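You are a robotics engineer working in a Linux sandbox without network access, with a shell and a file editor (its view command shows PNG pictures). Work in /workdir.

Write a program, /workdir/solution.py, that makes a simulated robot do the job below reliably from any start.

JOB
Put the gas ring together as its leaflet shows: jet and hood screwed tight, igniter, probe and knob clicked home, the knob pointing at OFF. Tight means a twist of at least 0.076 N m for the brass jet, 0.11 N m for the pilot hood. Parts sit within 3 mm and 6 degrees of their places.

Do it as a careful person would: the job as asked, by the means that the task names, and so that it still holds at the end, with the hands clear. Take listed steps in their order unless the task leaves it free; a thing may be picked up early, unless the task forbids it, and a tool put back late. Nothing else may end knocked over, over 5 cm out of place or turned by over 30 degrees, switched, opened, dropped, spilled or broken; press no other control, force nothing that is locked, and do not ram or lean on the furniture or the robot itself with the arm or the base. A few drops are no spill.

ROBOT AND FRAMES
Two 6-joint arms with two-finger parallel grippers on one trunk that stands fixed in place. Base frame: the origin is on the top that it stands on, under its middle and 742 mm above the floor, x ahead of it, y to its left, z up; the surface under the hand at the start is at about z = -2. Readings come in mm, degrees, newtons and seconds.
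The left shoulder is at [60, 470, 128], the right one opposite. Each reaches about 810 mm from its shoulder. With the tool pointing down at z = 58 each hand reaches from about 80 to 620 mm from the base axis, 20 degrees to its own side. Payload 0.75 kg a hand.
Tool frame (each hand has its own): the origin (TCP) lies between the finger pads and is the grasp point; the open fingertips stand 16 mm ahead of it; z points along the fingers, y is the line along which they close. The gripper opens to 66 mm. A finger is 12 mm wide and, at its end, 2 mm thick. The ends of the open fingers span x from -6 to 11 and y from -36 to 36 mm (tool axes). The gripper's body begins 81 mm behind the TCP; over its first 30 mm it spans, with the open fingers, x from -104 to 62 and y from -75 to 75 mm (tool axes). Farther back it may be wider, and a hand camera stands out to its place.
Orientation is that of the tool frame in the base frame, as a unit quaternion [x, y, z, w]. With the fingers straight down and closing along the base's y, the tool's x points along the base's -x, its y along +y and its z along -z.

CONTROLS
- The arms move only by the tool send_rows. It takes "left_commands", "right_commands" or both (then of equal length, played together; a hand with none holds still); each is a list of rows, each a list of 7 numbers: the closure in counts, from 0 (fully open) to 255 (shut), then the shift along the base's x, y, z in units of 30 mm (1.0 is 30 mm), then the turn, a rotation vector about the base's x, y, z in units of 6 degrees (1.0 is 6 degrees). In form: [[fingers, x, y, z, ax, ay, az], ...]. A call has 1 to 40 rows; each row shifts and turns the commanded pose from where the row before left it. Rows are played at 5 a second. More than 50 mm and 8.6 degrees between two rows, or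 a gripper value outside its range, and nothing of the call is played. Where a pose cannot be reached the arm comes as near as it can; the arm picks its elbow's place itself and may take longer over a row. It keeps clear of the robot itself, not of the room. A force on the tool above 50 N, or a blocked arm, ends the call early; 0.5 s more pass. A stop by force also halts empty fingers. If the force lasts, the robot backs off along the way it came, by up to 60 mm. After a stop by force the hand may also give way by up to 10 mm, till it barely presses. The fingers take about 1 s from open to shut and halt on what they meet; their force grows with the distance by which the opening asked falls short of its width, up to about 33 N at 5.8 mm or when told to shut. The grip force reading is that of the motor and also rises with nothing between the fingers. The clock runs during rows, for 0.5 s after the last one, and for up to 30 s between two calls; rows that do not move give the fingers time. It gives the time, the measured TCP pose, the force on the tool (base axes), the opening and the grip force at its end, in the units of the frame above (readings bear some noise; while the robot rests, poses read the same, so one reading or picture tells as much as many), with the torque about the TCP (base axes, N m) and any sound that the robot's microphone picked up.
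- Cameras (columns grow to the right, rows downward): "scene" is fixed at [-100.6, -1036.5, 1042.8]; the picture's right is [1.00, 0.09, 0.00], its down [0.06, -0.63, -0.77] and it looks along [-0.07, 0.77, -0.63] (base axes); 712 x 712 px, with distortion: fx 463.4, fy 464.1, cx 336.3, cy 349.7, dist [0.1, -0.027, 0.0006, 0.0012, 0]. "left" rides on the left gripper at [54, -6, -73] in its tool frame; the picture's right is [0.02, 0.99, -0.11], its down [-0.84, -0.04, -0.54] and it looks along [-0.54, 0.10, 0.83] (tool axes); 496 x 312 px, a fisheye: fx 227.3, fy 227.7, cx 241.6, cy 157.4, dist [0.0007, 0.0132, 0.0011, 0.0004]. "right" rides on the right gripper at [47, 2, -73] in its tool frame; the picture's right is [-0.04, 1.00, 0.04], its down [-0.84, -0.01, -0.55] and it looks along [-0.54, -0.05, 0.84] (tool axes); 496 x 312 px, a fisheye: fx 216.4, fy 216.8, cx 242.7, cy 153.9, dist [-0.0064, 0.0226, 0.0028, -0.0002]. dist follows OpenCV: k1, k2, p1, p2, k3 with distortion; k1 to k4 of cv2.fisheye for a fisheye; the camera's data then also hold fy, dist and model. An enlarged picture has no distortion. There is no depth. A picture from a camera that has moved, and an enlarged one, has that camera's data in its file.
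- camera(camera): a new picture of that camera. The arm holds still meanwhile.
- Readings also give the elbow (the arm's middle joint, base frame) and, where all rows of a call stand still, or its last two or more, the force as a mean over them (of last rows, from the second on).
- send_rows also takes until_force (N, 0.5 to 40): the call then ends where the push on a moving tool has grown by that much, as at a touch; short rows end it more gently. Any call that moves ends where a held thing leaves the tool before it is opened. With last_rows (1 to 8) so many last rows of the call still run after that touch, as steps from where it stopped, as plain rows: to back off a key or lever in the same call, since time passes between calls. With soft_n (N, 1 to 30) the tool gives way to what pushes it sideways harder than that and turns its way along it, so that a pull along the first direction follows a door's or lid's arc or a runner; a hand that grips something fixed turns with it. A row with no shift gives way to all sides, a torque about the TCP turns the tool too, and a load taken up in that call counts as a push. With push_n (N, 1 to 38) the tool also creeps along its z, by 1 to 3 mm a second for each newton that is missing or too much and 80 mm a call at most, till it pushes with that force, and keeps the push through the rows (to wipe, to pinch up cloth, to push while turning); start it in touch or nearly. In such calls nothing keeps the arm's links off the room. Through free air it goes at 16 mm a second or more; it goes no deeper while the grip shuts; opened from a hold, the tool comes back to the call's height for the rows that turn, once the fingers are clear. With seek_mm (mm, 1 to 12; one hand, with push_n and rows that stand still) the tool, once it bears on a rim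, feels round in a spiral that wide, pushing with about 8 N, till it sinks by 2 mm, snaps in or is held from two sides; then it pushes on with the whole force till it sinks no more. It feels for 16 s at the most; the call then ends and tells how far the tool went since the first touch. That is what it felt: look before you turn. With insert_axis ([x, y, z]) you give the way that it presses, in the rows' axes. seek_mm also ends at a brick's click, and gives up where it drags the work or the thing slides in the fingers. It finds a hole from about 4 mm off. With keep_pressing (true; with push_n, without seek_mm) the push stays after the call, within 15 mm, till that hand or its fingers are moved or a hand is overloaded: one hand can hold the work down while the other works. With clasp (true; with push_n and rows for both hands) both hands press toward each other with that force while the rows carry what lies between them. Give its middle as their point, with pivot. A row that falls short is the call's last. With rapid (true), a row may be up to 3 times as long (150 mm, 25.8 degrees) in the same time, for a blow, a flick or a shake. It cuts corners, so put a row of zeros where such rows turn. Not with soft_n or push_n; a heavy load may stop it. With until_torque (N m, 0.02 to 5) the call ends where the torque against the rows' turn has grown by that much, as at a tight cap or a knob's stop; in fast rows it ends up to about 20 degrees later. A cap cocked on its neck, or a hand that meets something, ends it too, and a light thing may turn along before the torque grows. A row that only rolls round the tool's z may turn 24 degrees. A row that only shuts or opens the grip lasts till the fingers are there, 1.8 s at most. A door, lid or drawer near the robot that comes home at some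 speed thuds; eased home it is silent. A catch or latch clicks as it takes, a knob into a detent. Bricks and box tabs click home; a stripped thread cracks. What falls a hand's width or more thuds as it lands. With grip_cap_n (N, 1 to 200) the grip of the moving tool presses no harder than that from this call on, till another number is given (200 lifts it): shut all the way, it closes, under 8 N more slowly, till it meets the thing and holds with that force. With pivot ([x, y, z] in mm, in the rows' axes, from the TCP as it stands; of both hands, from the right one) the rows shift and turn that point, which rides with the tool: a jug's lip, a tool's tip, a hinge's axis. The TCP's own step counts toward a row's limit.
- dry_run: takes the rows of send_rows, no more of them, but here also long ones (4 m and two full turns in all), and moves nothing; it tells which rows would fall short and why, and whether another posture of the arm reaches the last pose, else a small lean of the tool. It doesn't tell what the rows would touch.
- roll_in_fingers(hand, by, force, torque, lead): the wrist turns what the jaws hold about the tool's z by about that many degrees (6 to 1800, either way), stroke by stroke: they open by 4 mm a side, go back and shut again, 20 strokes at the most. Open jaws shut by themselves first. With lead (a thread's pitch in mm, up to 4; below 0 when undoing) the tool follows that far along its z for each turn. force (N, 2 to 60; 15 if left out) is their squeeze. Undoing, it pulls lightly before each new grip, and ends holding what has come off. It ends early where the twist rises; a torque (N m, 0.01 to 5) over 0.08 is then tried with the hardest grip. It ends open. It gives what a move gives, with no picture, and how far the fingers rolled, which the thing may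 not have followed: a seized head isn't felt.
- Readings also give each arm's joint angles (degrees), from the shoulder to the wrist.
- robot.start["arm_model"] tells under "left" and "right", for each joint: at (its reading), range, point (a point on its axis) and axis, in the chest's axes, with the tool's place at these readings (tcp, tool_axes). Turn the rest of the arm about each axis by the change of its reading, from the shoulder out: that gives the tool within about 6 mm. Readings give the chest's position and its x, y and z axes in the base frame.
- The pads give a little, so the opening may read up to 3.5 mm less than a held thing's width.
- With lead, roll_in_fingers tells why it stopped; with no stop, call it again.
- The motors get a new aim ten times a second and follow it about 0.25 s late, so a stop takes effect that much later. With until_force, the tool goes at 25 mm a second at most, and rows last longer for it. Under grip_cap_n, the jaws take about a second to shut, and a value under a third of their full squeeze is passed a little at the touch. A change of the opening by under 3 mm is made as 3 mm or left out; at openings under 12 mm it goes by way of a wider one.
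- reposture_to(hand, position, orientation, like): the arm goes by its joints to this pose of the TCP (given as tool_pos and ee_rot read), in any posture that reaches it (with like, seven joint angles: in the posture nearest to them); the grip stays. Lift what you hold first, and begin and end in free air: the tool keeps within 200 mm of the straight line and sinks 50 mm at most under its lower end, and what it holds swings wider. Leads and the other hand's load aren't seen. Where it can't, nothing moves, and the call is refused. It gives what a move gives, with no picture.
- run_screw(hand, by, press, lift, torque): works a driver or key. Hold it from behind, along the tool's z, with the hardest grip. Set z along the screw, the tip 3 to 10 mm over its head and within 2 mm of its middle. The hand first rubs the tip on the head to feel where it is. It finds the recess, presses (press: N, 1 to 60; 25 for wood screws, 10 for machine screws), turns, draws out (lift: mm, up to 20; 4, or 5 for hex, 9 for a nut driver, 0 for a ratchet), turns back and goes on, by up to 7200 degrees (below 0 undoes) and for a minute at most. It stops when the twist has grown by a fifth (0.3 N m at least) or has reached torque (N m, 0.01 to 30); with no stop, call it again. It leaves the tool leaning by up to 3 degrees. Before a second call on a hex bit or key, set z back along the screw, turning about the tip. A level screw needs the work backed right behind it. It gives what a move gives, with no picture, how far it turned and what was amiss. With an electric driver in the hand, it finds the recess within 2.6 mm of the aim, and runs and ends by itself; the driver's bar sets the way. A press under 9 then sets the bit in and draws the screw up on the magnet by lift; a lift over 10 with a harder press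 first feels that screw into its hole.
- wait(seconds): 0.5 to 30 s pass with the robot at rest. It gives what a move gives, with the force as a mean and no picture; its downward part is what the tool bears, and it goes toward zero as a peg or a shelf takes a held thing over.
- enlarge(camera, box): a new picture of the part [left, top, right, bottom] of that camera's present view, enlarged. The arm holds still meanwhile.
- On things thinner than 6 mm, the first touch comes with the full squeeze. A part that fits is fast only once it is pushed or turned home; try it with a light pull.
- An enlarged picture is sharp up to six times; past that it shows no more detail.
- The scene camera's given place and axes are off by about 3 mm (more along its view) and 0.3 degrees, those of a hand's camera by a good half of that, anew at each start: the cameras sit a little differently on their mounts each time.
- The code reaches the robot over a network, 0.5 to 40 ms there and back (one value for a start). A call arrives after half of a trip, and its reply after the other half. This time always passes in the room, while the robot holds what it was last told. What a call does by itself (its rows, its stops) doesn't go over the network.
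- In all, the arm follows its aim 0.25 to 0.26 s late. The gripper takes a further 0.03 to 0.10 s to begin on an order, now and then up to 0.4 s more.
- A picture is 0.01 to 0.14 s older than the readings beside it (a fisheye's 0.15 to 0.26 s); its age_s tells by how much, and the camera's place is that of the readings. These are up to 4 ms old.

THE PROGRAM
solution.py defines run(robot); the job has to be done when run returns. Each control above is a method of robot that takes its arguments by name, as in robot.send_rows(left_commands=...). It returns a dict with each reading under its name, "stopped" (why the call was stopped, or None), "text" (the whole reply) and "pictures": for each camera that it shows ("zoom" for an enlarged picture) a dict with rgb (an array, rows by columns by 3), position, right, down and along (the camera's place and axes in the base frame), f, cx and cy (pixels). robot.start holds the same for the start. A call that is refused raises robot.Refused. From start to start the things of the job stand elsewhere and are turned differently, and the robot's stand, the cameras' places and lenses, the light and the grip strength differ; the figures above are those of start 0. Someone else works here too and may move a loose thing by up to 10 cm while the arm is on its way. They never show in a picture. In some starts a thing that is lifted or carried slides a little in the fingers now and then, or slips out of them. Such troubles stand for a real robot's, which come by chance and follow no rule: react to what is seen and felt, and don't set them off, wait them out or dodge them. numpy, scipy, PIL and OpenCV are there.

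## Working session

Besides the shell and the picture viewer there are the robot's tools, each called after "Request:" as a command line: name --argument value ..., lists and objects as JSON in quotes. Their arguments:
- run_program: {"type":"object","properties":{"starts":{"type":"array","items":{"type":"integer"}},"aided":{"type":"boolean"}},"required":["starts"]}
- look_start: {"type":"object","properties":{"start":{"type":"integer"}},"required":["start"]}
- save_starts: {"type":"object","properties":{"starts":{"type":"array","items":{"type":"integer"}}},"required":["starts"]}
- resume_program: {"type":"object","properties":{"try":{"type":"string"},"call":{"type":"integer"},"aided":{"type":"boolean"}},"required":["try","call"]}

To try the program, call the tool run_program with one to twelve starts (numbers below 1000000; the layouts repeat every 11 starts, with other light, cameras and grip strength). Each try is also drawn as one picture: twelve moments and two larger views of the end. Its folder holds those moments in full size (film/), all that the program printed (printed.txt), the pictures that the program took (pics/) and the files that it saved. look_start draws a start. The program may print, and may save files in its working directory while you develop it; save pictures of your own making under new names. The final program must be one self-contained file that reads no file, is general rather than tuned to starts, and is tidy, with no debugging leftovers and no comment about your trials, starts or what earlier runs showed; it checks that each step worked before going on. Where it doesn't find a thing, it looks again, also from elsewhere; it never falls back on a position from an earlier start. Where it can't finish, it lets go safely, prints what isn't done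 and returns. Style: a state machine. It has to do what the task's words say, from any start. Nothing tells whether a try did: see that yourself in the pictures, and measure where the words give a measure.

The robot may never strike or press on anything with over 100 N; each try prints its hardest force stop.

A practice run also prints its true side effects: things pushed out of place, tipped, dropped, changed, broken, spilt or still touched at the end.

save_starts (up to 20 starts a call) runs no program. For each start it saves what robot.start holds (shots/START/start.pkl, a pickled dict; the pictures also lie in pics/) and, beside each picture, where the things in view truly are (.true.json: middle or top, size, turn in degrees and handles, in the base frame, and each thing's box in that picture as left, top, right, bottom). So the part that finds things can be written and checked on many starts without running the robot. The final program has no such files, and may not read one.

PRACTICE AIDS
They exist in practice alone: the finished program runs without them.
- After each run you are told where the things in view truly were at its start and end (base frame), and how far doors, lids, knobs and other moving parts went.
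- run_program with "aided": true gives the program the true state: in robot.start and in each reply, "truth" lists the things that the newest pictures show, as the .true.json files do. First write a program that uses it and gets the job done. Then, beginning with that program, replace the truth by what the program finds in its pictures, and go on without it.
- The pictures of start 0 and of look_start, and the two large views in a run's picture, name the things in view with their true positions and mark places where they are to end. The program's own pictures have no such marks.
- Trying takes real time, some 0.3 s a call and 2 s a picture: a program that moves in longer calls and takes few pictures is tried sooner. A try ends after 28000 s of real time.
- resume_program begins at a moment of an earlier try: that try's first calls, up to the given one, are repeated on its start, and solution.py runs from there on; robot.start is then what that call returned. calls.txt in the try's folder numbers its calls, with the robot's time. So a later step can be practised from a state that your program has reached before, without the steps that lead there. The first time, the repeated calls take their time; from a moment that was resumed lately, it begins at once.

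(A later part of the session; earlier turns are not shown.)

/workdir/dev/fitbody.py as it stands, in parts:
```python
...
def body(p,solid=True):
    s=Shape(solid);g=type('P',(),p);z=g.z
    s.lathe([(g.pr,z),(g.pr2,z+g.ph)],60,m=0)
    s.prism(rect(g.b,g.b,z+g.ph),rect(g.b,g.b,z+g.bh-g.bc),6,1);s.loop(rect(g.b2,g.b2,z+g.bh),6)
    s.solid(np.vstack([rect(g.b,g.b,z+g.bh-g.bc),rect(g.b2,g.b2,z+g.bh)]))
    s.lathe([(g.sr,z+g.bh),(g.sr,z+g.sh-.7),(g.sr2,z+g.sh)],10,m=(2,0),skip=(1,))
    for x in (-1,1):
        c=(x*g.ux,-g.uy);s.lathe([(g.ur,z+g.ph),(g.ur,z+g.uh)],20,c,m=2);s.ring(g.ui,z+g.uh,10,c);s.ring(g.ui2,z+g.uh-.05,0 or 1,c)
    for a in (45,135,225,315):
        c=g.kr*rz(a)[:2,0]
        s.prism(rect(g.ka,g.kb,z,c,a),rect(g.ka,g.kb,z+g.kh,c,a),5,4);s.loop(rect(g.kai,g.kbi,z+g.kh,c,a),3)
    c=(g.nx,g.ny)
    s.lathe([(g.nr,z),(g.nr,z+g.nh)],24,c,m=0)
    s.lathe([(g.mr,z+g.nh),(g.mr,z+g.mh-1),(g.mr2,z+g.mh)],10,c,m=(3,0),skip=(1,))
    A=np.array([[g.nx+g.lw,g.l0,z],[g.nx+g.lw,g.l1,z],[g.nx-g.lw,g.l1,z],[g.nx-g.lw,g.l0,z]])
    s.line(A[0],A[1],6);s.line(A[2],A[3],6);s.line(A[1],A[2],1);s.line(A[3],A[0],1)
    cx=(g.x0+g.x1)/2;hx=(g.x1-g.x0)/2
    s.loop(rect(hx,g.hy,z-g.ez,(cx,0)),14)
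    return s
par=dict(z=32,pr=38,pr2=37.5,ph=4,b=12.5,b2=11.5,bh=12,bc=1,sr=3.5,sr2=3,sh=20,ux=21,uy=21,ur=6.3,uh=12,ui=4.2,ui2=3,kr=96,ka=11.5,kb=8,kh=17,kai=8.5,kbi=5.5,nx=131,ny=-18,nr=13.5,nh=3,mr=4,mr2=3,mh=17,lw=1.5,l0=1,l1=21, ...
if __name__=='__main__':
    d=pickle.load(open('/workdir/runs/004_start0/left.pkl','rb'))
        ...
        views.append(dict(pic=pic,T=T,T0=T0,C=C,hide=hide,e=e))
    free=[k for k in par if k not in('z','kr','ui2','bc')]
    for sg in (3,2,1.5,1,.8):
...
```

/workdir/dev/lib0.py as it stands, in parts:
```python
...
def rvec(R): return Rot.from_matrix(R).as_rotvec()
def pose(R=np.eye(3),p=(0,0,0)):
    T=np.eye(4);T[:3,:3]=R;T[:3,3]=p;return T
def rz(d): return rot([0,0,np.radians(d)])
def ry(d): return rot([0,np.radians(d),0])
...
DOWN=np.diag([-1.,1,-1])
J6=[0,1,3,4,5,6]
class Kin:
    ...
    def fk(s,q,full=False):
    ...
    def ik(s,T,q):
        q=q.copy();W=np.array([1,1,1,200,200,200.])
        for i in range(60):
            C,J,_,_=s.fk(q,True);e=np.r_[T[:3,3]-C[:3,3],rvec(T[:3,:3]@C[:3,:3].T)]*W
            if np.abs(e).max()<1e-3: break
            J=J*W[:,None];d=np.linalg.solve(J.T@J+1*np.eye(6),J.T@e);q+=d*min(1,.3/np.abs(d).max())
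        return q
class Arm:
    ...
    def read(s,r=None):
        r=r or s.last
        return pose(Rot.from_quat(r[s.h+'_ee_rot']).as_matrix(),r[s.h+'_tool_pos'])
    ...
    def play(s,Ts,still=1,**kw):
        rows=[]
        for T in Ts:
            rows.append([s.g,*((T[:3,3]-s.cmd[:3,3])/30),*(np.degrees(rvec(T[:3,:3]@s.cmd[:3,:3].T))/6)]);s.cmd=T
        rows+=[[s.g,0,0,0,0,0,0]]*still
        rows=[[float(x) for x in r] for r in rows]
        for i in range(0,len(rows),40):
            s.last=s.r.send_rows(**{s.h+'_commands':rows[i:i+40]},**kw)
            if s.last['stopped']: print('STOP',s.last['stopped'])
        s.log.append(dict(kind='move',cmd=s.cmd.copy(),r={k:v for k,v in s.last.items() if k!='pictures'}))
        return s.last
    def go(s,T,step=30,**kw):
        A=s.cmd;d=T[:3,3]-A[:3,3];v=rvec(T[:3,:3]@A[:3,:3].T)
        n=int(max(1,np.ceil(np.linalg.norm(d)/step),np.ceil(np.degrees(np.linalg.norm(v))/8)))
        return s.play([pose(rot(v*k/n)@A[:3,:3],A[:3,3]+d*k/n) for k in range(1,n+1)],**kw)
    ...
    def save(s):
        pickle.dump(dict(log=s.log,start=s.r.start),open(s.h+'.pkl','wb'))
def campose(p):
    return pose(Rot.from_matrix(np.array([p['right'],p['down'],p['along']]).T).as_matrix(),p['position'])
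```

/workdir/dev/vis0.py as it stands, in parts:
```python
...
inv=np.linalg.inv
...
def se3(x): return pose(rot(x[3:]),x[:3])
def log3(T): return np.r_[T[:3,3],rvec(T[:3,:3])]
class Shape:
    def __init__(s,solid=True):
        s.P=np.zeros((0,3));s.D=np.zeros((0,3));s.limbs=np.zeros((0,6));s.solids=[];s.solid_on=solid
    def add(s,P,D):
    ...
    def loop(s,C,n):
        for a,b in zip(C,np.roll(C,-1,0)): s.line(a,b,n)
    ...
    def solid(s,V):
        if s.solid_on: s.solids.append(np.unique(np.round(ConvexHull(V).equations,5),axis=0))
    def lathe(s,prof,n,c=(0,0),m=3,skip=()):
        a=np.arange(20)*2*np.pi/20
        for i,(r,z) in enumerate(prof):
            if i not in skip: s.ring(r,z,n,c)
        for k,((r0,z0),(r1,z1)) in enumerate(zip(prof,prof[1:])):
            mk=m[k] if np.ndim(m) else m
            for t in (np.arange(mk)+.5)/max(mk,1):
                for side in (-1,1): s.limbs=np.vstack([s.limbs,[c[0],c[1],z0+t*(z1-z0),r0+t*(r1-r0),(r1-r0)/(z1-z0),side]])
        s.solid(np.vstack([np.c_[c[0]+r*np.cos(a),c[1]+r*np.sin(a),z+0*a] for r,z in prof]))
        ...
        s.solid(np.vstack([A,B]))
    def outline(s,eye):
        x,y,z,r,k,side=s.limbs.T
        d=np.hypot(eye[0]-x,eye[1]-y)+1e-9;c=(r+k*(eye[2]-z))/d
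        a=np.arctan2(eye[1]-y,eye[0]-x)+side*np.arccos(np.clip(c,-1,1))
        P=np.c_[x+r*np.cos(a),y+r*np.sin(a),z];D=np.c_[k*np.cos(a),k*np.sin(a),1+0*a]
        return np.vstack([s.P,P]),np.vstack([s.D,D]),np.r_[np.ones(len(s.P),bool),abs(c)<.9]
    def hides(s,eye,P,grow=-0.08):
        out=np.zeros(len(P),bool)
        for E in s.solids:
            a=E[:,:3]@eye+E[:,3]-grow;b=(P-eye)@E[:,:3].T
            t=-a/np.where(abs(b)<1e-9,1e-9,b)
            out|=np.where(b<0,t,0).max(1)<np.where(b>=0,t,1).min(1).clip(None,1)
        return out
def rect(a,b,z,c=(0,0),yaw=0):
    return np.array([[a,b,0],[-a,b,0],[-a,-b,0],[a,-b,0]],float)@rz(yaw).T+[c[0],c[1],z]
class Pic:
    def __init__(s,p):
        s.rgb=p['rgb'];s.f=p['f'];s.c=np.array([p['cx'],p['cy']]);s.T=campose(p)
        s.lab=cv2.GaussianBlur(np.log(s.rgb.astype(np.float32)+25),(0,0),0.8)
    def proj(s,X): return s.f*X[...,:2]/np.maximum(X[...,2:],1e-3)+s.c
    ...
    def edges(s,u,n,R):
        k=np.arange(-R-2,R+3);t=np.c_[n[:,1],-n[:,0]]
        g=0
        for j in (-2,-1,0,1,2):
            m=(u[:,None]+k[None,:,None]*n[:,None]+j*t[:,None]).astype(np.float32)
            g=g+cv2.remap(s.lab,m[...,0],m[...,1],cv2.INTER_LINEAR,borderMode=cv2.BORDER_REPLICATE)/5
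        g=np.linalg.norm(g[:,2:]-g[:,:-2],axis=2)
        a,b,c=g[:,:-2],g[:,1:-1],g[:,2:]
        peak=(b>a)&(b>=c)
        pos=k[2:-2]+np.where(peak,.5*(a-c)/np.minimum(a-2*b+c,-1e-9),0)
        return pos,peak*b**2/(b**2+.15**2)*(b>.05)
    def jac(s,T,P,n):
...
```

View /workdir/pics/m.png

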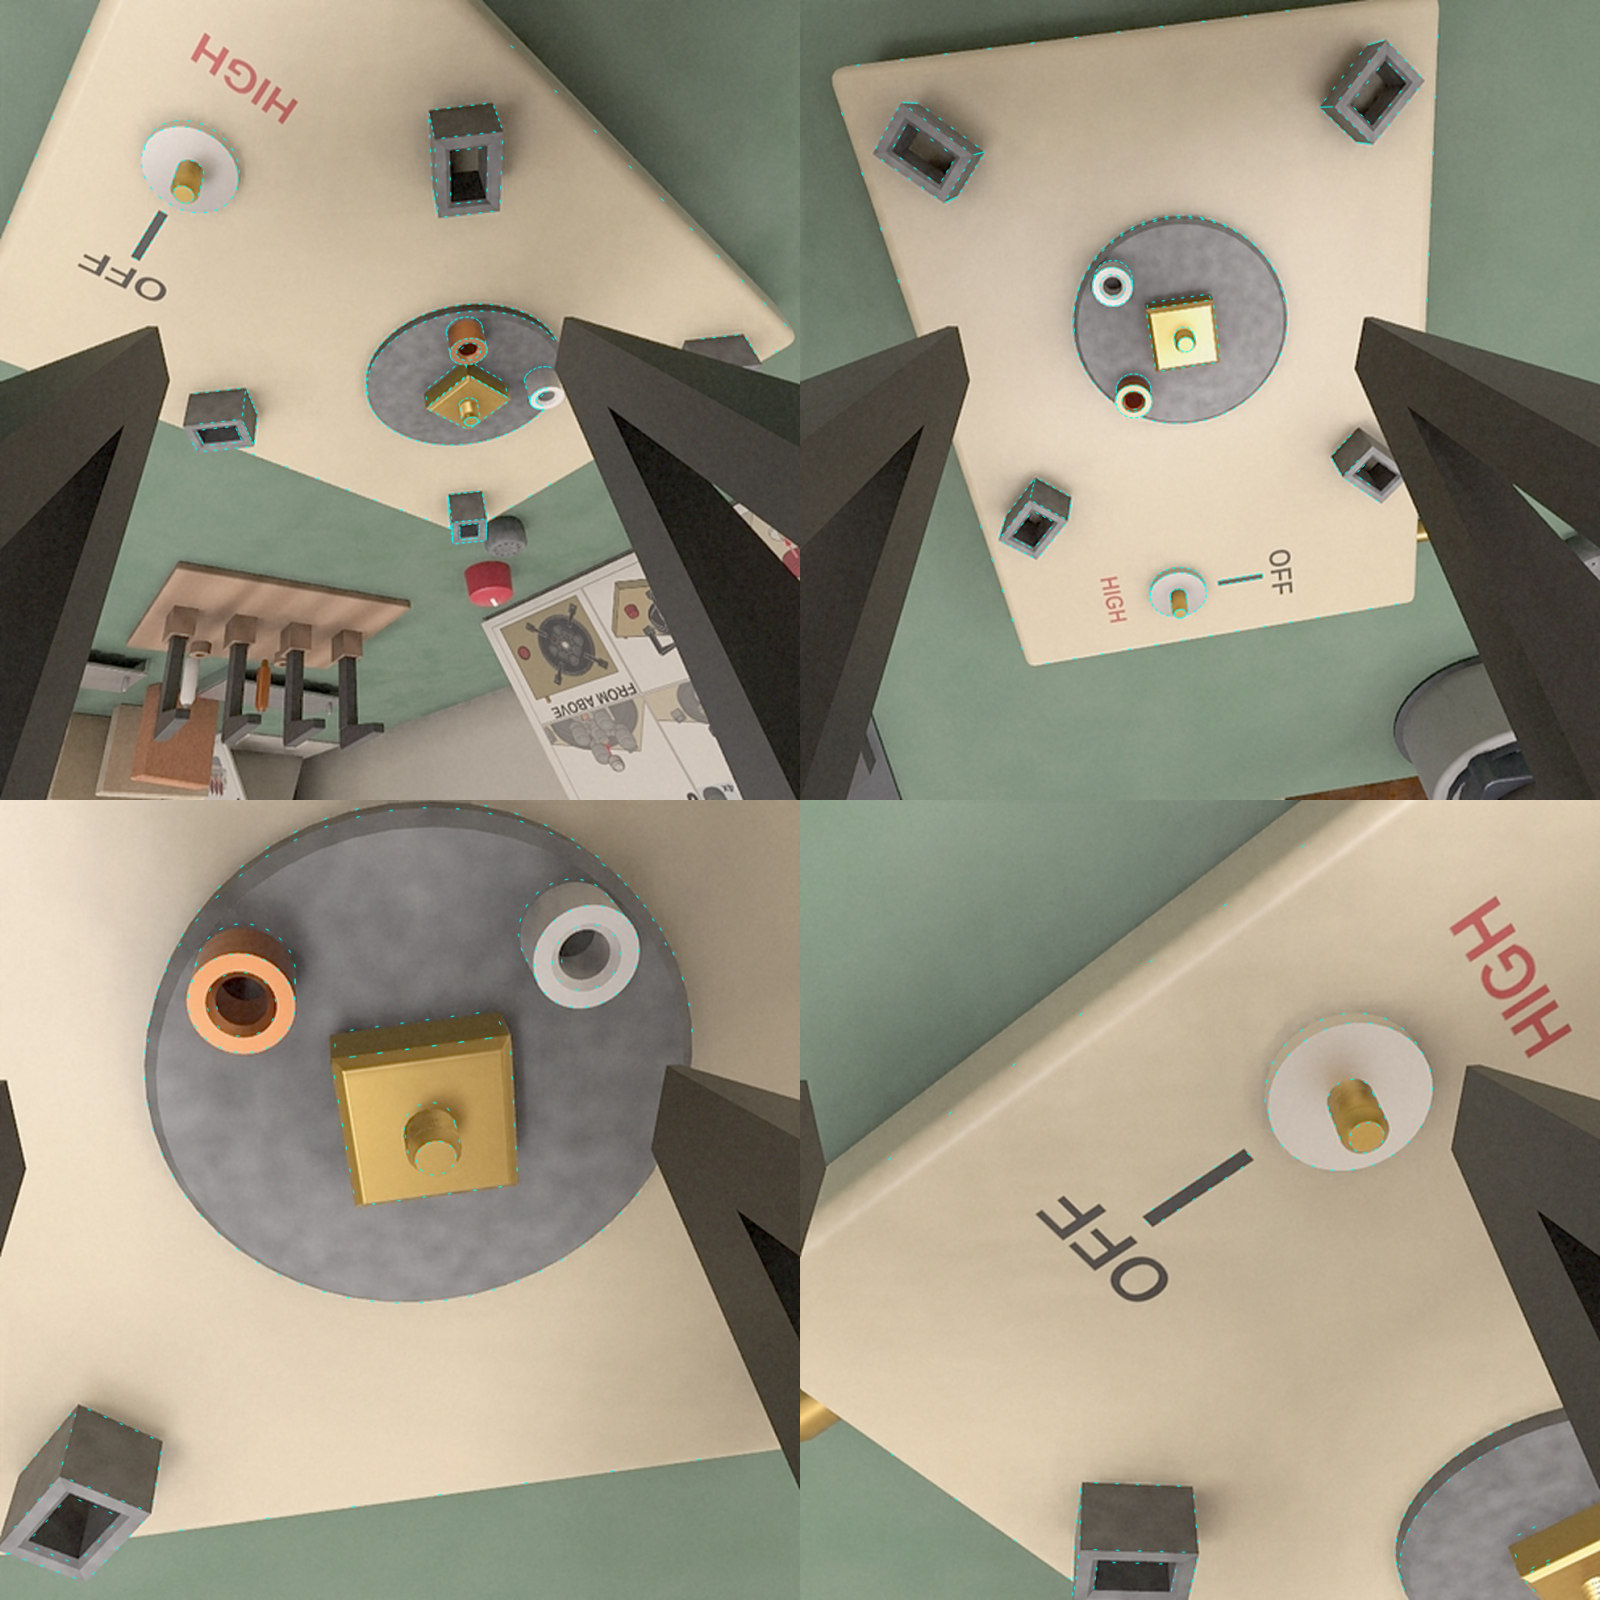

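```bash
cd /workdir/dev && python3 - <<'EOF'
import re
s=open('vis0.py').read()
s=s.replace("s.lab=cv2.GaussianBlur(np.log(s.rgb.astype(np.float32)+25),(0,0),0.8)","s.sm=cv2.GaussianBlur(s.rgb.astype(np.float32)+25,(0,0),0.8);s.lab=np.log(s.sm)")
s=s.replace("g=g+cv2.remap(s.lab,","g=g+cv2.remap(s.sm,")
s=s.replace("        g=np.linalg.norm(g[:,2:]-g[:,:-2],axis=2)\n","        rel=np.linalg.norm(np.log(g[:,3:-1]/g[:,1:-3]),axis=2)\n        g=np.linalg.norm(g[:,2:]-g[:,:-2],axis=2)\n")
s=s.replace("peak*b**2/(b**2+.15**2)*(b>.05)","peak*rel**2/(rel**2+.15**2)*(rel>.05)")
# general limbs
s=s.replace("s.limbs=np.zeros((0,6))","s.limbs=np.zeros((0,9))")
s=s.replace("(r1-r0)/(z1-z0),side]])","(r1-r0)/(z1-z0),side,0,0,1]])")
a=s.index("    def outline");b=s.index("    def hides")
s=s[:a]+'''    def rod(s,a,b,r,n):
        for t in (np.arange(n)+.5)/n:
            for side in (-1,1): s.limbs=np.vstack([s.limbs,[*(a+t*(b-a)),r,0,side,*((b-a)/np.linalg.norm(b-a))]])
    def outline(s,eye):
        C,r,k,side,A=np.split(s.limbs,[3,4,5,6],axis=1)
        h=((eye-C)*A).sum(1,keepdims=True);U=eye-C-h*A;d=np.linalg.norm(U,axis=1,keepdims=True)+1e-9;U=U/d
        c=np.clip((r+k*h)/d,-1,1);N=c*U+side*np.sqrt(1-c*c)*np.cross(A,U)
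        return np.vstack([s.P,C+r*N]),np.vstack([s.D,A+k*N]),np.r_[np.ones(len(s.P),bool),abs(c[:,0])<.9]
'''+s[b:]
open('vis0.py','w').write(s)
s=open('fitbody.py').read()
s=s.replace("    s.loop(rect(hx,g.hy,z-g.ez,(cx,0)),14)\n","""    A=rect(hx-g.ez,g.hy-g.ez,z-g.ez,(cx,0))
    for a,b in zip(A,np.roll(A,-1,0)): s.rod(a,b,g.ez,14)
    s.solid(np.vstack([rect(hx-g.ez,g.hy-g.ez,z-.01,(cx,0)),rect(hx,g.hy,z-g.ez,(cx,0)),rect(hx,g.hy,5,(cx,0))]))
""")
s=s.replace("if __name__","""par.update({'pr': 38.64, 'pr2': 37.5, 'ph': 5, 'b': 11.6, 'b2': 10.6, 'bh': 13.4,'bc':1.5, 'sr': 3.39, 'sr2': 2.5, 'sh': 21.42, 'ux': 21.08, 'uy': 21.06, 'ur': 6.39, 'uh': 14.37, 'ui': 4.12, 'ka': 11.18, 'kb': 8.49, 'kh': 15.71, 'kai': 8.8, 'kbi': 6.1, 'nx': 122.96, 'ny': -17.96, 'nr': 12.51, 'nh': 3.5, 'mr': 3.49, 'mr2': 2.46, 'mh': 14.87, 'lw': 1.36, 'l0': 0.43, 'l1': 20.92, 'x0': -93.95, 'x1': 156.69, 'hy': 93.91, 'ez': 3,'pc':1.5,'kaj':7.4,'kbj':4.8,'kc':1.2,'uc':1.2})
par={k:v*100/96 for k,v in par.items()};par['z']=32
if __name__""")
s=s.replace("s.lathe([(g.pr,z),(g.pr2,z+g.ph)],60,m=0)","s.lathe([(g.pr,z),(g.pr,z+g.ph-g.pc),(g.pr2,z+g.ph)],48,m=0)")
s=s.replace("s.loop(rect(g.kai,g.kbi,z+g.kh,c,a),3)","s.loop(rect(g.kai,g.kbi,z+g.kh,c,a),0)").replace("not in('z','kr','ui2','bc')","not in('z','kr','ui2')").replace("0 or 1","0")
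open('fitbody.py','w').write(s)
EOF
python3 fitbody.py; cat > kin1.py <<'EOF'
from vis0 import *
np.set_printoptions(precision=2,suppress=True,linewidth=200)
par,V=pickle.load(open('body.pkl','rb'))
d=pickle.load(open('/workdir/runs/004_start0/left.pkl','rb'));kin=Kin(d['start']['arm_model']['left'])
Tb=pose(rz(-174),(250,175,-2))@pose(p=(-32.6,-7.5,0))
for e,T in V:
    r=e['r'];Tt=pose(Rot.from_quat(r['left_ee_rot']).as_matrix(),r['left_tool_pos']);mount=inv(Tt)@campose(e['pic'])
    q=np.radians(np.array(r['left_joint angles'])[J6]);Tr=Tb@inv(T)@inv(mount)
    qr=kin.ik(Tt,q)
    print(np.degrees(q).round(),'dp',(Tr-Tt)[:3,3].round(1),'dR',np.degrees(rvec(Tr[:3,:3]@Tt[:3,:3].T)),'dq',np.degrees(kin.ik(Tr,q)-qr),'fk',(kin.fk(q)-Tt)[:3,3].round(1))
EOF
python3 kin1.py
```

```text
rms 0.45 score 0.75 {'pr': 40.25, 'pr2': 38.37, 'ph': 5.7, 'b': 11.96, 'b2': 10.82, 'bh': 14.78, 'bc': 1.65, 'sr': 3.58, 'sr2': 2.6, 'sh': 22.27, 'ux': 21.98, 'uy': 21.96, 'ur': 6.71, 'uh': 14.96, 'ui': 4.29, 'ka': 11.65, 'kb': 8.85, 'kh': 16.75, 'kai': 9.17, 'kbi': 6.35, 'nx': 128.07, 'ny': -18.71, 'nr': 13.03, 'nh': 3.64, 'mr': 3.68, 'mr2': 2.58, 'mh': 15.55, 'lw': 1.43, 'l0': 0.46, 'l1': 21.84, 'x0': -98.01, 'x1': 163.32, 'hy': 97.89, 'ez': 4.52, 'pc': 2.1, 'kaj': 7.71, 'kbj': 5.0, 'kc': 1.25, 'uc': 1.25}
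[0.74 0.74 0.75 0.75 0.74 0.73 0.73 0.71 0.75 0.75 0.76 0.75 0.74 0.74 0.75 0.75 0.76 0.75 0.74 0.75 0.76 0.77 0.75]
[ 46.  15.  73.  22. 112.  52.] dp [ 1.4 -0.7  2. ] dR [-2.49 -0.26 -1.6 ] dq [-0.44 -0.52  0.29  0.63 -0.84 -2.69] fk [-0.1  0.1  0.1]
[56.  5. 93. 12. 92. 56.] dp [ 1.  -1.4  3.3] dR [-2.09  0.16 -1.74] dq [-0.54 -0.54  0.08  0.95 -0.62 -2.63] fk [-0.  -0.1 -0.1]
[ 68.  -3. 107.  -0.  76.  68.] dp [-0.5 -1.7  3.9] dR [-1.52  0.35 -1.95] dq [-0.36 -0.73  0.09  0.95 -0.62 -2.53] fk [-0.3  0.1 -0.2]
[ 61. -11. 116.   0.  76.  16.] dp [-0.3 -3.3  3.2] dR [-1.73  0.24 -1.95] dq [-0.36 -0.53 -0.1   1.09 -0.73 -2.59] fk [ 0.  -0.3  0.2]
[ 56.  19.  71.   6. 119.  12.] dp [ 0.7 -3.3  1.3] dR [-2.33  0.8  -1.73] dq [-0.23 -0.16 -0.35  0.85 -0.73 -2.34] fk [-0.1 -0.2 -0.2]
[ 67. -27. 134.  -6.  58.  25.] dp [-1.2 -3.   4.8] dR [-1.28 -0.03 -1.9 ] dq [-0.29 -0.74 -0.24  1.19 -0.43 -2.6 ] fk [-0.2 -0.4  0.1]
[ 49. -13. 117.   1.  76. -42.] dp [-1.  -4.9  2.9] dR [-1.62  0.07 -1.99] dq [ 0.01 -0.3  -0.25  1.16 -0.55 -2.27] fk [ 0.1 -0.4  0.4]
[ 70.   4.  96. -17. 100. -22.] dp [-1.7 -5.3  0.8] dR [-1.18  1.67 -2.02] dq [-0.09  0.03 -0.69  1.2  -0.56 -2.37] fk [-0.2  0.2 -0. ]
[ 42.  -3. 106.   1.  78. -93.] dp [-2.3 -5.   3.3] dR [-1.47 -0.05 -1.95] dq [ 0.27 -0.46 -0.11  1.08 -0.42 -1.93] fk [ 0.2 -0.4  0.2]
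[  51.    1.  101.   -8.   75. -127.] dp [-4.6 -3.5  2.8] dR [-1.2   0.33 -1.98] dq [ 0.28 -0.77  0.34  1.17 -0.53 -1.88] fk [-0.1  0.1 -0.1]
[ 61.  -0.  99. -18.  88. -73.] dp [-3.9 -5.2  1.6] dR [-1.    0.97 -2.14] dq [ 0.38 -0.26 -0.3   1.1  -0.43 -1.9 ] fk [-0.  -0.3  0.4]
[ 75.   5.  99. -12.  93.  29.] dp [-1.5 -3.8  2.4] dR [-1.35  1.39 -2.04] dq [-0.16 -0.44 -0.33  0.99 -0.69 -2.46] fk [ 0.   0.2 -0.3]
[ 40.  -3. 108.  19.  87.  -6.] dp [ 1.9 -3.1  2.2] dR [-2.1  -0.62 -1.53] dq [-0.29 -0.2  -0.15  0.86 -0.67 -2.45] fk [-0.4 -0.1  0.2]
[ 65.   8.  93.  -1.  79. 111.] dp [-2.  -0.5  3.6] dR [-1.33  0.39 -2.03] dq [-0.16 -0.9   0.48  0.92 -0.65 -2.36] fk [ 0.1 -0.2 -0.1]
[ 55.   7.  94.   5.  73. 143.] dp [-3.2  0.1  3.7] dR [-1.38 -0.2  -1.91] dq [-0.05 -1.15  0.92  0.9  -0.82 -2.23] fk [ 0.2 -0.1 -0.1]
[45.  4. 95. 24. 82. 86.] dp [0.3 1.2 3. ] dR [-1.94 -0.83 -1.37] dq [-0.56 -0.97  0.86  0.86 -0.84 -2.64] fk [-0.4 -0.1 -0.1]
[ 55.  11. 102.  -1.  68. 145.] dp [-3.3 -0.5  4. ] dR [-1.43  0.18 -1.87] dq [-0.06 -1.2   0.84  1.04 -0.72 -2.32] fk [-0.1  0.2 -0.6]
[ 57.   8. 107.  -1.  66.  88.] dp [-0.9 -0.9  3.6] dR [-1.55  0.14 -1.87] dq [-0.31 -0.98  0.57  1.03 -0.83 -2.62] fk [ 0.4 -0.   0. ]
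[ 56.   4. 113.   0.  64.  26.] dp [ 0.3 -3.2  3.1] dR [-1.57  0.11 -1.81] dq [-0.3  -0.51  0.    1.08 -0.71 -2.59] fk [-0.5  0.2 -0.1]
[ 51.   3. 114.   1.  64. -40.] dp [-0.8 -5.2  3.1] dR [-1.56  0.1  -1.78] dq [ 0.04 -0.31 -0.25  1.16 -0.53 -2.26] fk [ 0.1 -0.4  0. ]
[  48.    6.  109.    1.   67. -102.] dp [-3.5 -5.1  3. ] dR [-1.44 -0.02 -1.41] dq [ 0.46 -0.62  0.2   1.01 -0.65 -1.39] fk [ 0.2 -0.  -0.4]
[ 73.  -6. 124.   1.  64. -18.] dp [-2.7 -5.5  3.3] dR [-1.7   0.53 -1.79] dq [ 0.14 -0.4  -0.26  1.12 -0.77 -2.17] fk [0.1 0.3 0. ]
[ 78.  -5. 122.  -0.  63.  48.] dp [-1.7 -3.3  3.9] dR [-1.68  0.64 -1.87] dq [-0.23 -0.78  0.05  1.13 -0.78 -2.61] fk [-0.1  0.1 -0.1]
```

```bash
cd /workdir/dev && cat > kin2.py <<'EOF'
from vis0 import *
from scipy.optimize import least_squares
np.set_printoptions(precision=2,suppress=True,linewidth=200)
def grav(kin,q):
    T,J,P,A=kin.fk(q,True)
    pts=[(P[1]+P[2])/2,P[2],(P[2]+P[4])/2,P[4],(P[5]+T[:3,3])/2*0.4+P[5]*.6];m=[.4,.4,.5,.15,.7];last=[1,1,2,3,5]
    tau=np.zeros(6)
    for p,mm,l in zip(pts,m,last):
        for j in range(l+1): tau[j]+=A[j]@np.cross((p-P[j])/1000,[0,0,-9.81*mm])
    return tau
def prep(V,kin,h):
    D=[]
    for e,T in V:
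        r=e['r'];Tt=pose(Rot.from_quat(r[h+'_ee_rot']).as_matrix(),r[h+'_tool_pos']);D.append([inv(Tt)@campose(e['pic'])])
    mount=pose(Rot.from_matrix([d[0][:3,:3] for d in D]).mean().as_matrix(),np.mean([d[0][:3,3] for d in D],0))
    D=[]
    for e,T in V:
        q=np.radians(np.array(e['r'][h+'_joint angles'])[J6]);qr=kin.ik(campose(e['pic'])@inv(mount),q)
        D.append(dict(q=q,qr=qr,T=T,tau=grav(kin,q),err=kin.ik(e['cmd'],q)-q))
    return D,mount
def fit(D,mount,kin,Tb0,use,key='q',show=False):
    def res(x):
        out=[]
        for d in D:
            dq=x[:6]+x[6:12]*d['tau']*use[0]+x[12:18]*np.degrees(d['err'])*use[1]+x[29:35]*use[2]*(d['q']-D[0]['q'])
            Tc=kin.fk(d[key]+np.radians(dq))@mount@se3(np.r_[x[18:21],np.radians(x[21:24])])
            T=d['T'].copy();T[:3,3]*=1+x[24]/100
            Tb=Tb0@pose(rz(x[28]),x[25:28])
            E=log3(inv(Tc@inv(mount))@Tb@inv(T)@inv(mount));out.append(np.r_[E[:3],np.degrees(E[3:])*3])
        return np.r_[np.ravel(out),x[:25]*.02,x[25:29]*.5,x[29:]*.02]
    r=least_squares(res,np.zeros(35));x=r.x;E=r.fun[:-35].reshape(-1,6)/[1,1,1,3,3,3]
    print(use,key,'rms',E.std(0).round(3));print('  off',x[:6],'grav',x[6:12],'err',x[12:18],'gain',x[29:],'\n  mount',x[18:24],'s',x[24].round(2),'body',x[25:29])
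    if show: print(np.c_[E,[np.degrees(d['err']) for d in D]])
if __name__=='__main__':
    par,V=pickle.load(open('body.pkl','rb'))
    d=pickle.load(open('/workdir/runs/004_start0/left.pkl','rb'));kin=Kin(d['start']['arm_model']['left'])
    Tb=pose(rz(-174),(250,175,-2))@pose(p=(-32.6,-7.5,0))
    D,mount=prep(V,kin,'left')
    for use in ((0,0,0),(1,0,0),(1,1,0),(1,1,1)): fit(D,mount,kin,Tb,use)
    fit(D,mount,kin,Tb,(1,1,0),'qr',True)
EOF
python3 kin2.py
```

```text
(0, 0, 0) q rms [0.42 0.42 0.43 0.13 0.12 0.11]
  off [-0.02 -0.24  0.04  1.02 -0.87 -1.96] grav [ 0. -0. -0.  0.  0.  0.] err [-0. -0.  0. -0. -0.  0.] gain [0. 0. 0. 0. 0. 0.] 
  mount [ 2.03  3.11 -0.58 -0.2  -0.29  0.33] s -0.15 body [-1.06  1.64  0.59 -0.2 ]
(1, 0, 0) q rms [0.39 0.43 0.45 0.1  0.12 0.11]
  off [-0.02 -0.48 -0.43  1.03 -0.93 -1.97] grav [-0.    0.03  0.2   0.49 -0.04  0.11] err [-0. -0. -0.  0. -0. -0.] gain [0. 0. 0. 0. 0. 0.] 
  mount [ 1.99  2.8   0.22 -0.15 -0.3   0.34] s -0.33 body [-0.77  1.18  0.01 -0.2 ]
(1, 1, 0) q rms [0.37 0.41 0.43 0.09 0.11 0.12]
  off [-0.03 -0.43 -0.26  1.03 -0.86 -1.95] grav [0.   0.02 0.15 0.67 0.   0.19] err [ 0.1  -0.02  0.03  0.16  0.05  0.09] gain [0. 0. 0. 0. 0. 0.] 
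  mount [ 1.95  2.83  0.12 -0.24 -0.35  0.32] s -0.27 body [-0.73  1.11 -0.11 -0.19]
(1, 1, 1) q rms [0.35 0.41 0.39 0.09 0.09 0.09]
  off [-0.06  0.9   0.41 -2.36 -0.86 -1.97] grav [ -0.    -0.26   0.13 -10.     0.74  -0.06] err [ 0.2  -0.03  0.03  0.26  0.12  0.1 ] gain [-0.01  1.13 -0.42 -8.66  0.16 -0.08] 
  mount [ 1.92  3.    0.01 -0.32 -0.41  0.32] s -0.6 body [-0.11  0.13 -0.15 -0.18]
(1, 1, 0) qr rms [0.31 0.39 0.36 0.09 0.09 0.09]
  off [-0.   -0.54 -0.06  0.97 -0.91 -1.89] grav [ 0.    0.04  0.07  0.52 -0.03  0.03] err [ 0.05 -0.02  0.04  0.09  0.03  0.06] gain [0. 0. 0. 0. 0. 0.] 
  mount [ 1.88  2.78  0.52 -0.16 -0.33  0.32] s -0.37 body [-0.75  1.15  0.04 -0.16]
[[-0.38  0.66  0.42 -0.11 -0.06  0.01  0.2   0.38  0.15  0.54 -0.14 -0.25]
 [-0.36  0.11 -0.42  0.02  0.15 -0.05  0.06 -0.74  0.64  0.34 -0.6  -0.59]
 [-0.29 -0.29 -0.28  0.    0.01 -0.01 -0.24  0.18  0.13  0.44 -0.59 -0.39]
 [ 0.03  0.18  0.06  0.08 -0.07  0.03  0.19 -0.72  0.62 -0.19 -0.56  0.24]
 [ 0.17  0.18  0.1  -0.1  -0.04 -0.07  0.08  0.4  -0.28 -0.29  0.05 -0.17]
 [-0.17 -0.36 -0.27  0.08  0.04 -0.01  0.21  1.69  0.09 -0.64 -0.88  0.76]
 [ 0.21 -0.21  0.71  0.17  0.    0.08  0.57  0.81  0.09 -1.03 -1.27  1.04]
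 [-0.09  1.11  0.02  0.03 -0.01  0.04  0.52  0.84 -0.4  -0.77 -0.32  0.88]
 [ 0.24  0.09  0.18  0.04 -0.06  0.01  0.37  0.14  1.44 -0.65 -2.09  0.74]
 [ 0.32 -0.4   0.06 -0.12 -0.11 -0.12  0.33 -0.58  1.41 -0.42 -3.02  0.25]
 [ 0.58  0.4  -0.58 -0.14  0.08 -0.    0.59 -1.5   1.63 -1.11 -1.51  1.29]
 [-0.1   0.18 -0.53 -0.01 -0.2   0.03 -0.05  0.97  0.14 -0.08 -0.19  0.4 ]
 [ 0.03 -0.01  0.68 -0.02  0.17 -0.01 -0.07 -0.24  0.41 -0.14 -0.22 -0.63]
 [ 0.09 -0.28 -0.01 -0.1  -0.01  0.02 -0.04  0.16  0.17  0.84 -0.95 -0.29]
 [-0.08  0.04 -0.24 -0.02  0.02  0.04 -0.42 -1.9   1.4   1.28 -2.09 -0.35]
 [-0.65  0.51  0.26 -0.05  0.07 -0.12 -0.46 -0.83  0.67  1.29 -0.27 -0.94]
 [ 0.08  0.12 -0.59 -0.11  0.07  0.04 -0.28  0.43  0.65  0.93 -1.83 -0.74]
 [ 0.4  -0.05 -0.21  0.03  0.08  0.08 -0.16 -0.72  0.06  0.85 -0.55 -0.93]
 [ 0.38 -0.36  0.24  0.03  0.07  0.06  0.08 -0.65  0.3  -0.08 -0.61  0.12]
 [ 0.01 -0.37  0.2   0.11 -0.03  0.06  0.69 -1.16  0.89 -1.03 -1.    1.36]
 [-0.5  -0.25  0.51 -0.02  0.01 -0.33  0.54 -0.09  0.6  -0.65 -2.22  1.12]
 [-0.33 -0.41 -0.11  0.01 -0.18  0.09  0.94 -0.48  0.97 -0.82 -1.75  1.5 ]
 [ 0.39 -0.59 -0.21  0.18  0.01  0.14 -0.01  1.33 -0.9   0.34 -0.41  0.03]]
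```

```bash
cd /workdir
cat > solution.py <<'EOF'
import sys; sys.path.insert(0,'/workdir/dev')
from lib0 import *
def run(robot):
    L=Arm(robot,'left');R=Arm(robot,'right')
    R.go(pose(DOWN,(290,-350,260)))
    rng=np.random.default_rng(0)
    for a,p in ((L,(280,180,170)),(L,(330,420,130)),(R,(300,-100,200))):
        T=pose(rz(-40 if a is L else 50)@DOWN,p)
        a.last=robot.reposture_to(hand=a.h,position=list(map(float,p)),orientation=Rot.from_matrix(T[:3,:3]).as_quat().tolist());a.cmd=T
        print(a.last['text'][:130].replace('\n',' '),a.last[a.h+'_tool_pos'])
        q0=a.kin.ik(T,a.q())
        for x in [0,2]+list(np.arange(1.75,-1.3,-.25))+list(np.arange(-1,2.1,.25)):
            a.play([a.kin.fk(q0+np.radians(x))],still=0);a.log[-1]['tag']=('tri',p)
    for a,sg in ((L,1),(R,-1)):
        for i in range(22):
            az=rng.uniform(0,70);r=rng.uniform(300,480)
            T=pose(rz(-sg*az)@ry(rng.uniform(-35,15))@rz(rng.uniform(-80,80))@DOWN,(60+r*np.cos(np.radians(az)),sg*(470-r*np.sin(np.radians(az))),rng.uniform(170,260)))
            if T[0,3]>420: T[0,3]=420
            a.go(T,step=45,still=0);q0=a.kin.ik(T,a.q());a.log[-1]['tag']=('go',i)
            s=rng.choice([-1,1],6)
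            for k in (1,-1):
                a.play([a.kin.fk(q0+np.radians(x*s*k)) for x in (2.5,2.5,1,0)],still=0);a.log[-1]['tag']=('pm',i,-s*k)
        a.go(pose(DOWN,(330,sg*420,250)))
    L.save();R.save()
EOF
```

```text
(no output)
```

Request:
run_program --starts '[0,4,17]'

```text
start 0: the program crashed; ended at 85 s after 99 calls; force stops 0; side effects: none; picture: runs/005_start0/film.png
truly, at the start (base frame, mm): gas ring body middle [250.0, 175.0, 25.0], turned -174.0 degrees; air collar middle [467.0, 501.0, 17.0], turned -120.0 degrees; burner dish middle [293.0, 440.0, 10.0], turned 9.0 degrees; burner cross middle [438.0, 374.0, 20.0], turned -86.0 degrees; burner head middle [425.0, 232.0, 7.0], turned 129.0 degrees; burner head middle [564.0, 435.0, 7.0], turned 26.0 degrees; burner head middle [127.0, -34.0, 7.0], turned -96.0 degrees; burner head middle [445.0, 92.0, 7.0], turned -91.0 degrees; pan support middle [343.0, -123.0, 49.0], turned -74.0 degrees; pan support middle [388.0, -110.0, 49.0], turned -74.0 degrees; pan support middle [433.0, -97.0, 49.0], turned -74.0 degrees; pan support middle [477.0, -84.0, 49.0], turned -74.0 degrees; brass jet middle [214.0, -37.0, 6.0], turned 117.0 degrees; pilot hood middle [456.0, 181.0, 5.0], turned -119.0 degrees; spark igniter middle [401.0, -210.0, 33.0], turned -13.0 degrees; flame probe middle [464.0, -195.0, 33.0], turned -4.0 degrees
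truly, at the end (base frame, mm): gas ring body middle [250.0, 175.0, 25.0], turned -174.0 degrees; air collar middle [467.0, 501.0, 17.0], turned -120.0 degrees; burner dish middle [293.0, 440.0, 10.0], turned 9.0 degrees; burner cross middle [438.0, 374.0, 20.0], turned -86.0 degrees; burner head middle [425.0, 232.0, 7.0], turned 129.0 degrees; burner head middle [564.0, 435.0, 7.0], turned 26.0 degrees; burner head middle [127.0, -34.0, 7.0], turned -96.0 degrees; burner head middle [445.0, 92.0, 7.0], turned -91.0 degrees; pan support middle [343.0, -123.0, 49.0], turned -74.0 degrees; pan support middle [388.0, -110.0, 49.0], turned -74.0 degrees; pan support middle [433.0, -97.0, 49.0], turned -74.0 degrees; pan support middle [477.0, -84.0, 49.0], turned -74.0 degrees; brass jet middle [214.0, -37.0, 6.0], turned 117.0 degrees; pilot hood middle [456.0, 181.0, 5.0], turned -119.0 degrees; spark igniter middle [401.0, -210.0, 33.0], turned -13.0 degrees; flame probe middle [464.0, -195.0, 33.0], turned -4.0 degrees
time: 4.0 left_tool_pos: [282.1, 179.8, 159.2] left_ee_rot: [0.338, 0.941, 0.01, -0.014] left_ft_force: [7.2, -7.9, 2.0] left_ft_t [282.1, 179.8, 159.2]
time: 25.7 left_tool_pos: [330.1, 418.0, 124.1] left_ee_rot: [0.341, 0.94, -0.003, -0.016] left_ft_force: [8.9, -2.1, 1.8] left_ft [330.1, 418.0, 124.1]
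time: 47.1 left_tool_pos: [310.5, 409.3, 112.3] left_ee_rot: [0.334, 0.941, -0.021, -0.047] left_ft_force: [1.0, 0.3, 2.6] left_ft [299.6, -104.5, 194.8]
Traceback (most recent call last):
  File "solution.py", line 22, in run
    a.play([a.kin.fk(q0+np.radians(x*s*k)) for x in (2.5,2.5,1,0)],still=0);a.log[-1]['tag']=('pm',i,-s*k)
    ~~~~~~^^^^^^^^^^^^^^^^^^^^^^^^^^^^^^^^^^^^^^^^^^^^^^^^^^^^^^^^^^^^^^^^^
  File "/workdir/dev/lib0.py", line 50, in play
    s.last=s.r.send_rows(**{s.h+'_commands':rows[i:i+40]},**kw)
           ~~~~~~~~~~~~~^^^^^^^^^^^^^^^^^^^^^^^^^^^^^^^^^^^^^^^
Refused: row 1 steps farther than a row can; nothing moved

start 4: the program crashed; ended at 86 s after 99 calls; force stops 0; side effects: none; picture: runs/005_start4/film.png
truly, at the start (base frame, mm): gas ring body middle [224.0, 129.0, 22.0], turned 169.0 degrees; air collar middle [520.0, 469.0, 14.0], turned -158.0 degrees; burner dish middle [256.0, 448.0, 6.0], turned 19.0 degrees; burner cross middle [426.0, 399.0, 17.0], turned -88.0 degrees; burner head middle [161.0, -172.0, 4.0], turned -19.0 degrees; burner head middle [438.0, 230.0, 4.0], turned -98.0 degrees; burner head middle [455.0, 162.0, 4.0], turned -74.0 degrees; burner head middle [466.0, 64.0, 4.0], turned -97.0 degrees; pan support middle [270.0, -82.0, 47.0], turned -93.0 degrees; pan support middle [318.0, -85.0, 47.0], turned -93.0 degrees; pan support middle [366.0, -87.0, 47.0], turned -93.0 degrees; pan support middle [415.0, -89.0, 47.0], turned -93.0 degrees; brass jet middle [166.0, -84.0, 2.0], turned -79.0 degrees; pilot hood middle [451.0, 304.0, 2.0], turned -42.0 degrees; spark igniter middle [300.0, -169.0, 32.0], turned -93.0 degrees; flame probe middle [368.0, -196.0, 30.0], turned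 70.0 degrees
truly, at the end (base frame, mm): gas ring body middle [224.0, 129.0, 22.0], turned 169.0 degrees; air collar middle [520.0, 469.0, 14.0], turned -158.0 degrees; burner dish middle [256.0, 448.0, 6.0], turned 19.0 degrees; burner cross middle [426.0, 399.0, 17.0], turned -88.0 degrees; burner head middle [161.0, -172.0, 4.0], turned -19.0 degrees; burner head middle [438.0, 230.0, 4.0], turned -98.0 degrees; burner head middle [455.0, 162.0, 4.0], turned -74.0 degrees; burner head middle [466.0, 64.0, 4.0], turned -97.0 degrees; pan support middle [270.0, -82.0, 47.0], turned -93.0 degrees; pan support middle [318.0, -85.0, 47.0], turned -93.0 degrees; pan support middle [366.0, -87.0, 47.0], turned -93.0 degrees; pan support middle [415.0, -89.0, 47.0], turned -93.0 degrees; brass jet middle [166.0, -84.0, 2.0], turned -79.0 degrees; pilot hood middle [451.0, 304.0, 2.0], turned -42.0 degrees; spark igniter middle [300.0, -169.0, 32.0], turned -93.0 degrees; flame probe middle [368.0, -196.0, 30.0], turned 70.0 degrees
time: 4.1 left_tool_pos: [280.8, 180.3, 162.2] left_ee_rot: [0.337, 0.941, 0.007, -0.012] left_ft_force: [4.1, -5.2, 2.0] left_ft_ [280.8, 180.3, 162.2]
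time: 25.8 left_tool_pos: [329.6, 418.7, 123.9] left_ee_rot: [0.342, 0.94, -0.004, -0.015] left_ft_force: [7.9, -1.7, 1.5] left_ft [329.6, 418.7, 123.9]
time: 47.8 left_tool_pos: [309.9, 408.5, 111.6] left_ee_rot: [0.335, 0.941, -0.022, -0.049] left_ft_force: [1.4, -0.4, 1.7] left_f [299.9, -104.1, 195.6]
Traceback (most recent call last):
  File "solution.py", line 22, in run
    a.play([a.kin.fk(q0+np.radians(x*s*k)) for x in (2.5,2.5,1,0)],still=0);a.log[-1]['tag']=('pm',i,-s*k)
    ~~~~~~^^^^^^^^^^^^^^^^^^^^^^^^^^^^^^^^^^^^^^^^^^^^^^^^^^^^^^^^^^^^^^^^^
  File "/workdir/dev/lib0.py", line 50, in play
    s.last=s.r.send_rows(**{s.h+'_commands':rows[i:i+40]},**kw)
           ~~~~~~~~~~~~~^^^^^^^^^^^^^^^^^^^^^^^^^^^^^^^^^^^^^^^
Refused: row 1 steps farther than a row can; nothing moved

start 17: the program crashed; ended at 85 s after 99 calls; force stops 0; side effects: none; picture: runs/005_start17/film.png
truly, at the start (base frame, mm): gas ring body middle [318.0, 59.0, 26.0], turned -103.0 degrees; air collar middle [522.0, 411.0, 17.0], turned 34.0 degrees; burner dish middle [316.0, 347.0, 10.0], turned 170.0 degrees; burner cross middle [467.0, 280.0, 20.0], turned -96.0 degrees; burner head middle [499.0, 195.0, 7.0], turned 74.0 degrees; burner head middle [514.0, 146.0, 7.0], turned -84.0 degrees; burner head middle [503.0, -34.0, 7.0], turned 2.0 degrees; burner head middle [518.0, 36.0, 7.0], turned -76.0 degrees; pan support middle [302.0, -182.0, 50.0], turned -93.0 degrees; pan support middle [349.0, -185.0, 50.0], turned -93.0 degrees; pan support middle [396.0, -187.0, 50.0], turned -93.0 degrees; pan support middle [443.0, -189.0, 50.0], turned -93.0 degrees; brass jet middle [137.0, -43.0, 6.0], turned 33.0 degrees; pilot hood middle [212.0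, -187.0, 5.0], turned 120.0 degrees; spark igniter middle [324.0, -289.0, 33.0], turned -66.0 degrees; flame probe middle [408.0, -250.0, 33.0], turned 156.0 degrees
truly, at the end (base frame, mm): gas ring body middle [318.0, 59.0, 26.0], turned -103.0 degrees; air collar middle [522.0, 411.0, 17.0], turned 34.0 degrees; burner dish middle [316.0, 347.0, 10.0], turned 170.0 degrees; burner cross middle [467.0, 280.0, 20.0], turned -96.0 degrees; burner head middle [499.0, 195.0, 7.0], turned 74.0 degrees; burner head middle [514.0, 146.0, 7.0], turned -84.0 degrees; burner head middle [503.0, -34.0, 7.0], turned 2.0 degrees; burner head middle [518.0, 36.0, 7.0], turned -76.0 degrees; pan support middle [302.0, -182.0, 50.0], turned -93.0 degrees; pan support middle [349.0, -185.0, 50.0], turned -93.0 degrees; pan support middle [396.0, -187.0, 50.0], turned -93.0 degrees; pan support middle [443.0, -189.0, 50.0], turned -93.0 degrees; brass jet middle [137.0, -43.0, 6.0], turned 33.0 degrees; pilot hood middle [212.0, -187.0, 5.0], turned 120.0 degrees; spark igniter middle [324.0, -289.0, 33.0], turned -66.0 degrees; flame probe middle [408.0, -250.0, 33.0], turned 156.0 degrees
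time: 3.6 left_tool_pos: [281.3, 179.4, 159.1] left_ee_rot: [0.339, 0.941, 0.01, -0.016] left_ft_force: [7.1, -7.0, 3.3] left_ft_t [281.3, 179.4, 159.1]
time: 25.4 left_tool_pos: [329.1, 418.8, 123.8] left_ee_rot: [0.342, 0.94, -0.002, -0.014] left_ft_force: [7.6, -2.1, 1.6] left_ft [329.1, 418.8, 123.8]
time: 47.1 left_tool_pos: [309.7, 409.1, 111.7] left_ee_rot: [0.337, 0.94, -0.02, -0.048] left_ft_force: [0.6, 0.3, 1.8] left_ft_t [298.6, -104.6, 193.4]
Traceback (most recent call last):
  File "solution.py", line 22, in run
    a.play([a.kin.fk(q0+np.radians(x*s*k)) for x in (2.5,2.5,1,0)],still=0);a.log[-1]['tag']=('pm',i,-s*k)
    ~~~~~~^^^^^^^^^^^^^^^^^^^^^^^^^^^^^^^^^^^^^^^^^^^^^^^^^^^^^^^^^^^^^^^^^
  File "/workdir/dev/lib0.py", line 50, in play
    s.last=s.r.send_rows(**{s.h+'_commands':rows[i:i+40]},**kw)
           ~~~~~~~~~~~~~^^^^^^^^^^^^^^^^^^^^^^^^^^^^^^^^^^^^^^^
Refused: row 1 steps farther than a row can; nothing moved
```

```bash
cd /workdir && python3 - <<'EOF'
s=open('dev/lib0.py').read()
s=s.replace("""            rows.append([s.g,*((T[:3,3]-s.cmd[:3,3])/30),*(np.degrees(rvec(T[:3,:3]@s.cmd[:3,:3].T))/6)]);s.cmd=T
""","""            d=T[:3,3]-s.cmd[:3,3];v=np.degrees(rvec(T[:3,:3]@s.cmd[:3,:3].T));n=int(max(1,np.ceil(np.linalg.norm(d)/49),np.ceil(np.linalg.norm(v)/8.5)))
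            rows+=[[s.g,*(d/30/n),*(v/6/n)]]*n;s.cmd=T
""")
open('dev/lib0.py','w').write(s)
s=open('solution.py').read()
s=s.replace("(2.5,2.5,1,0)","(1.5,2.5,2.5,1,0)").replace("        print(a.last['text']","        #print(a.last['text']")
open('solution.py','w').write(s)
EOF
```

```text
(no output)
```

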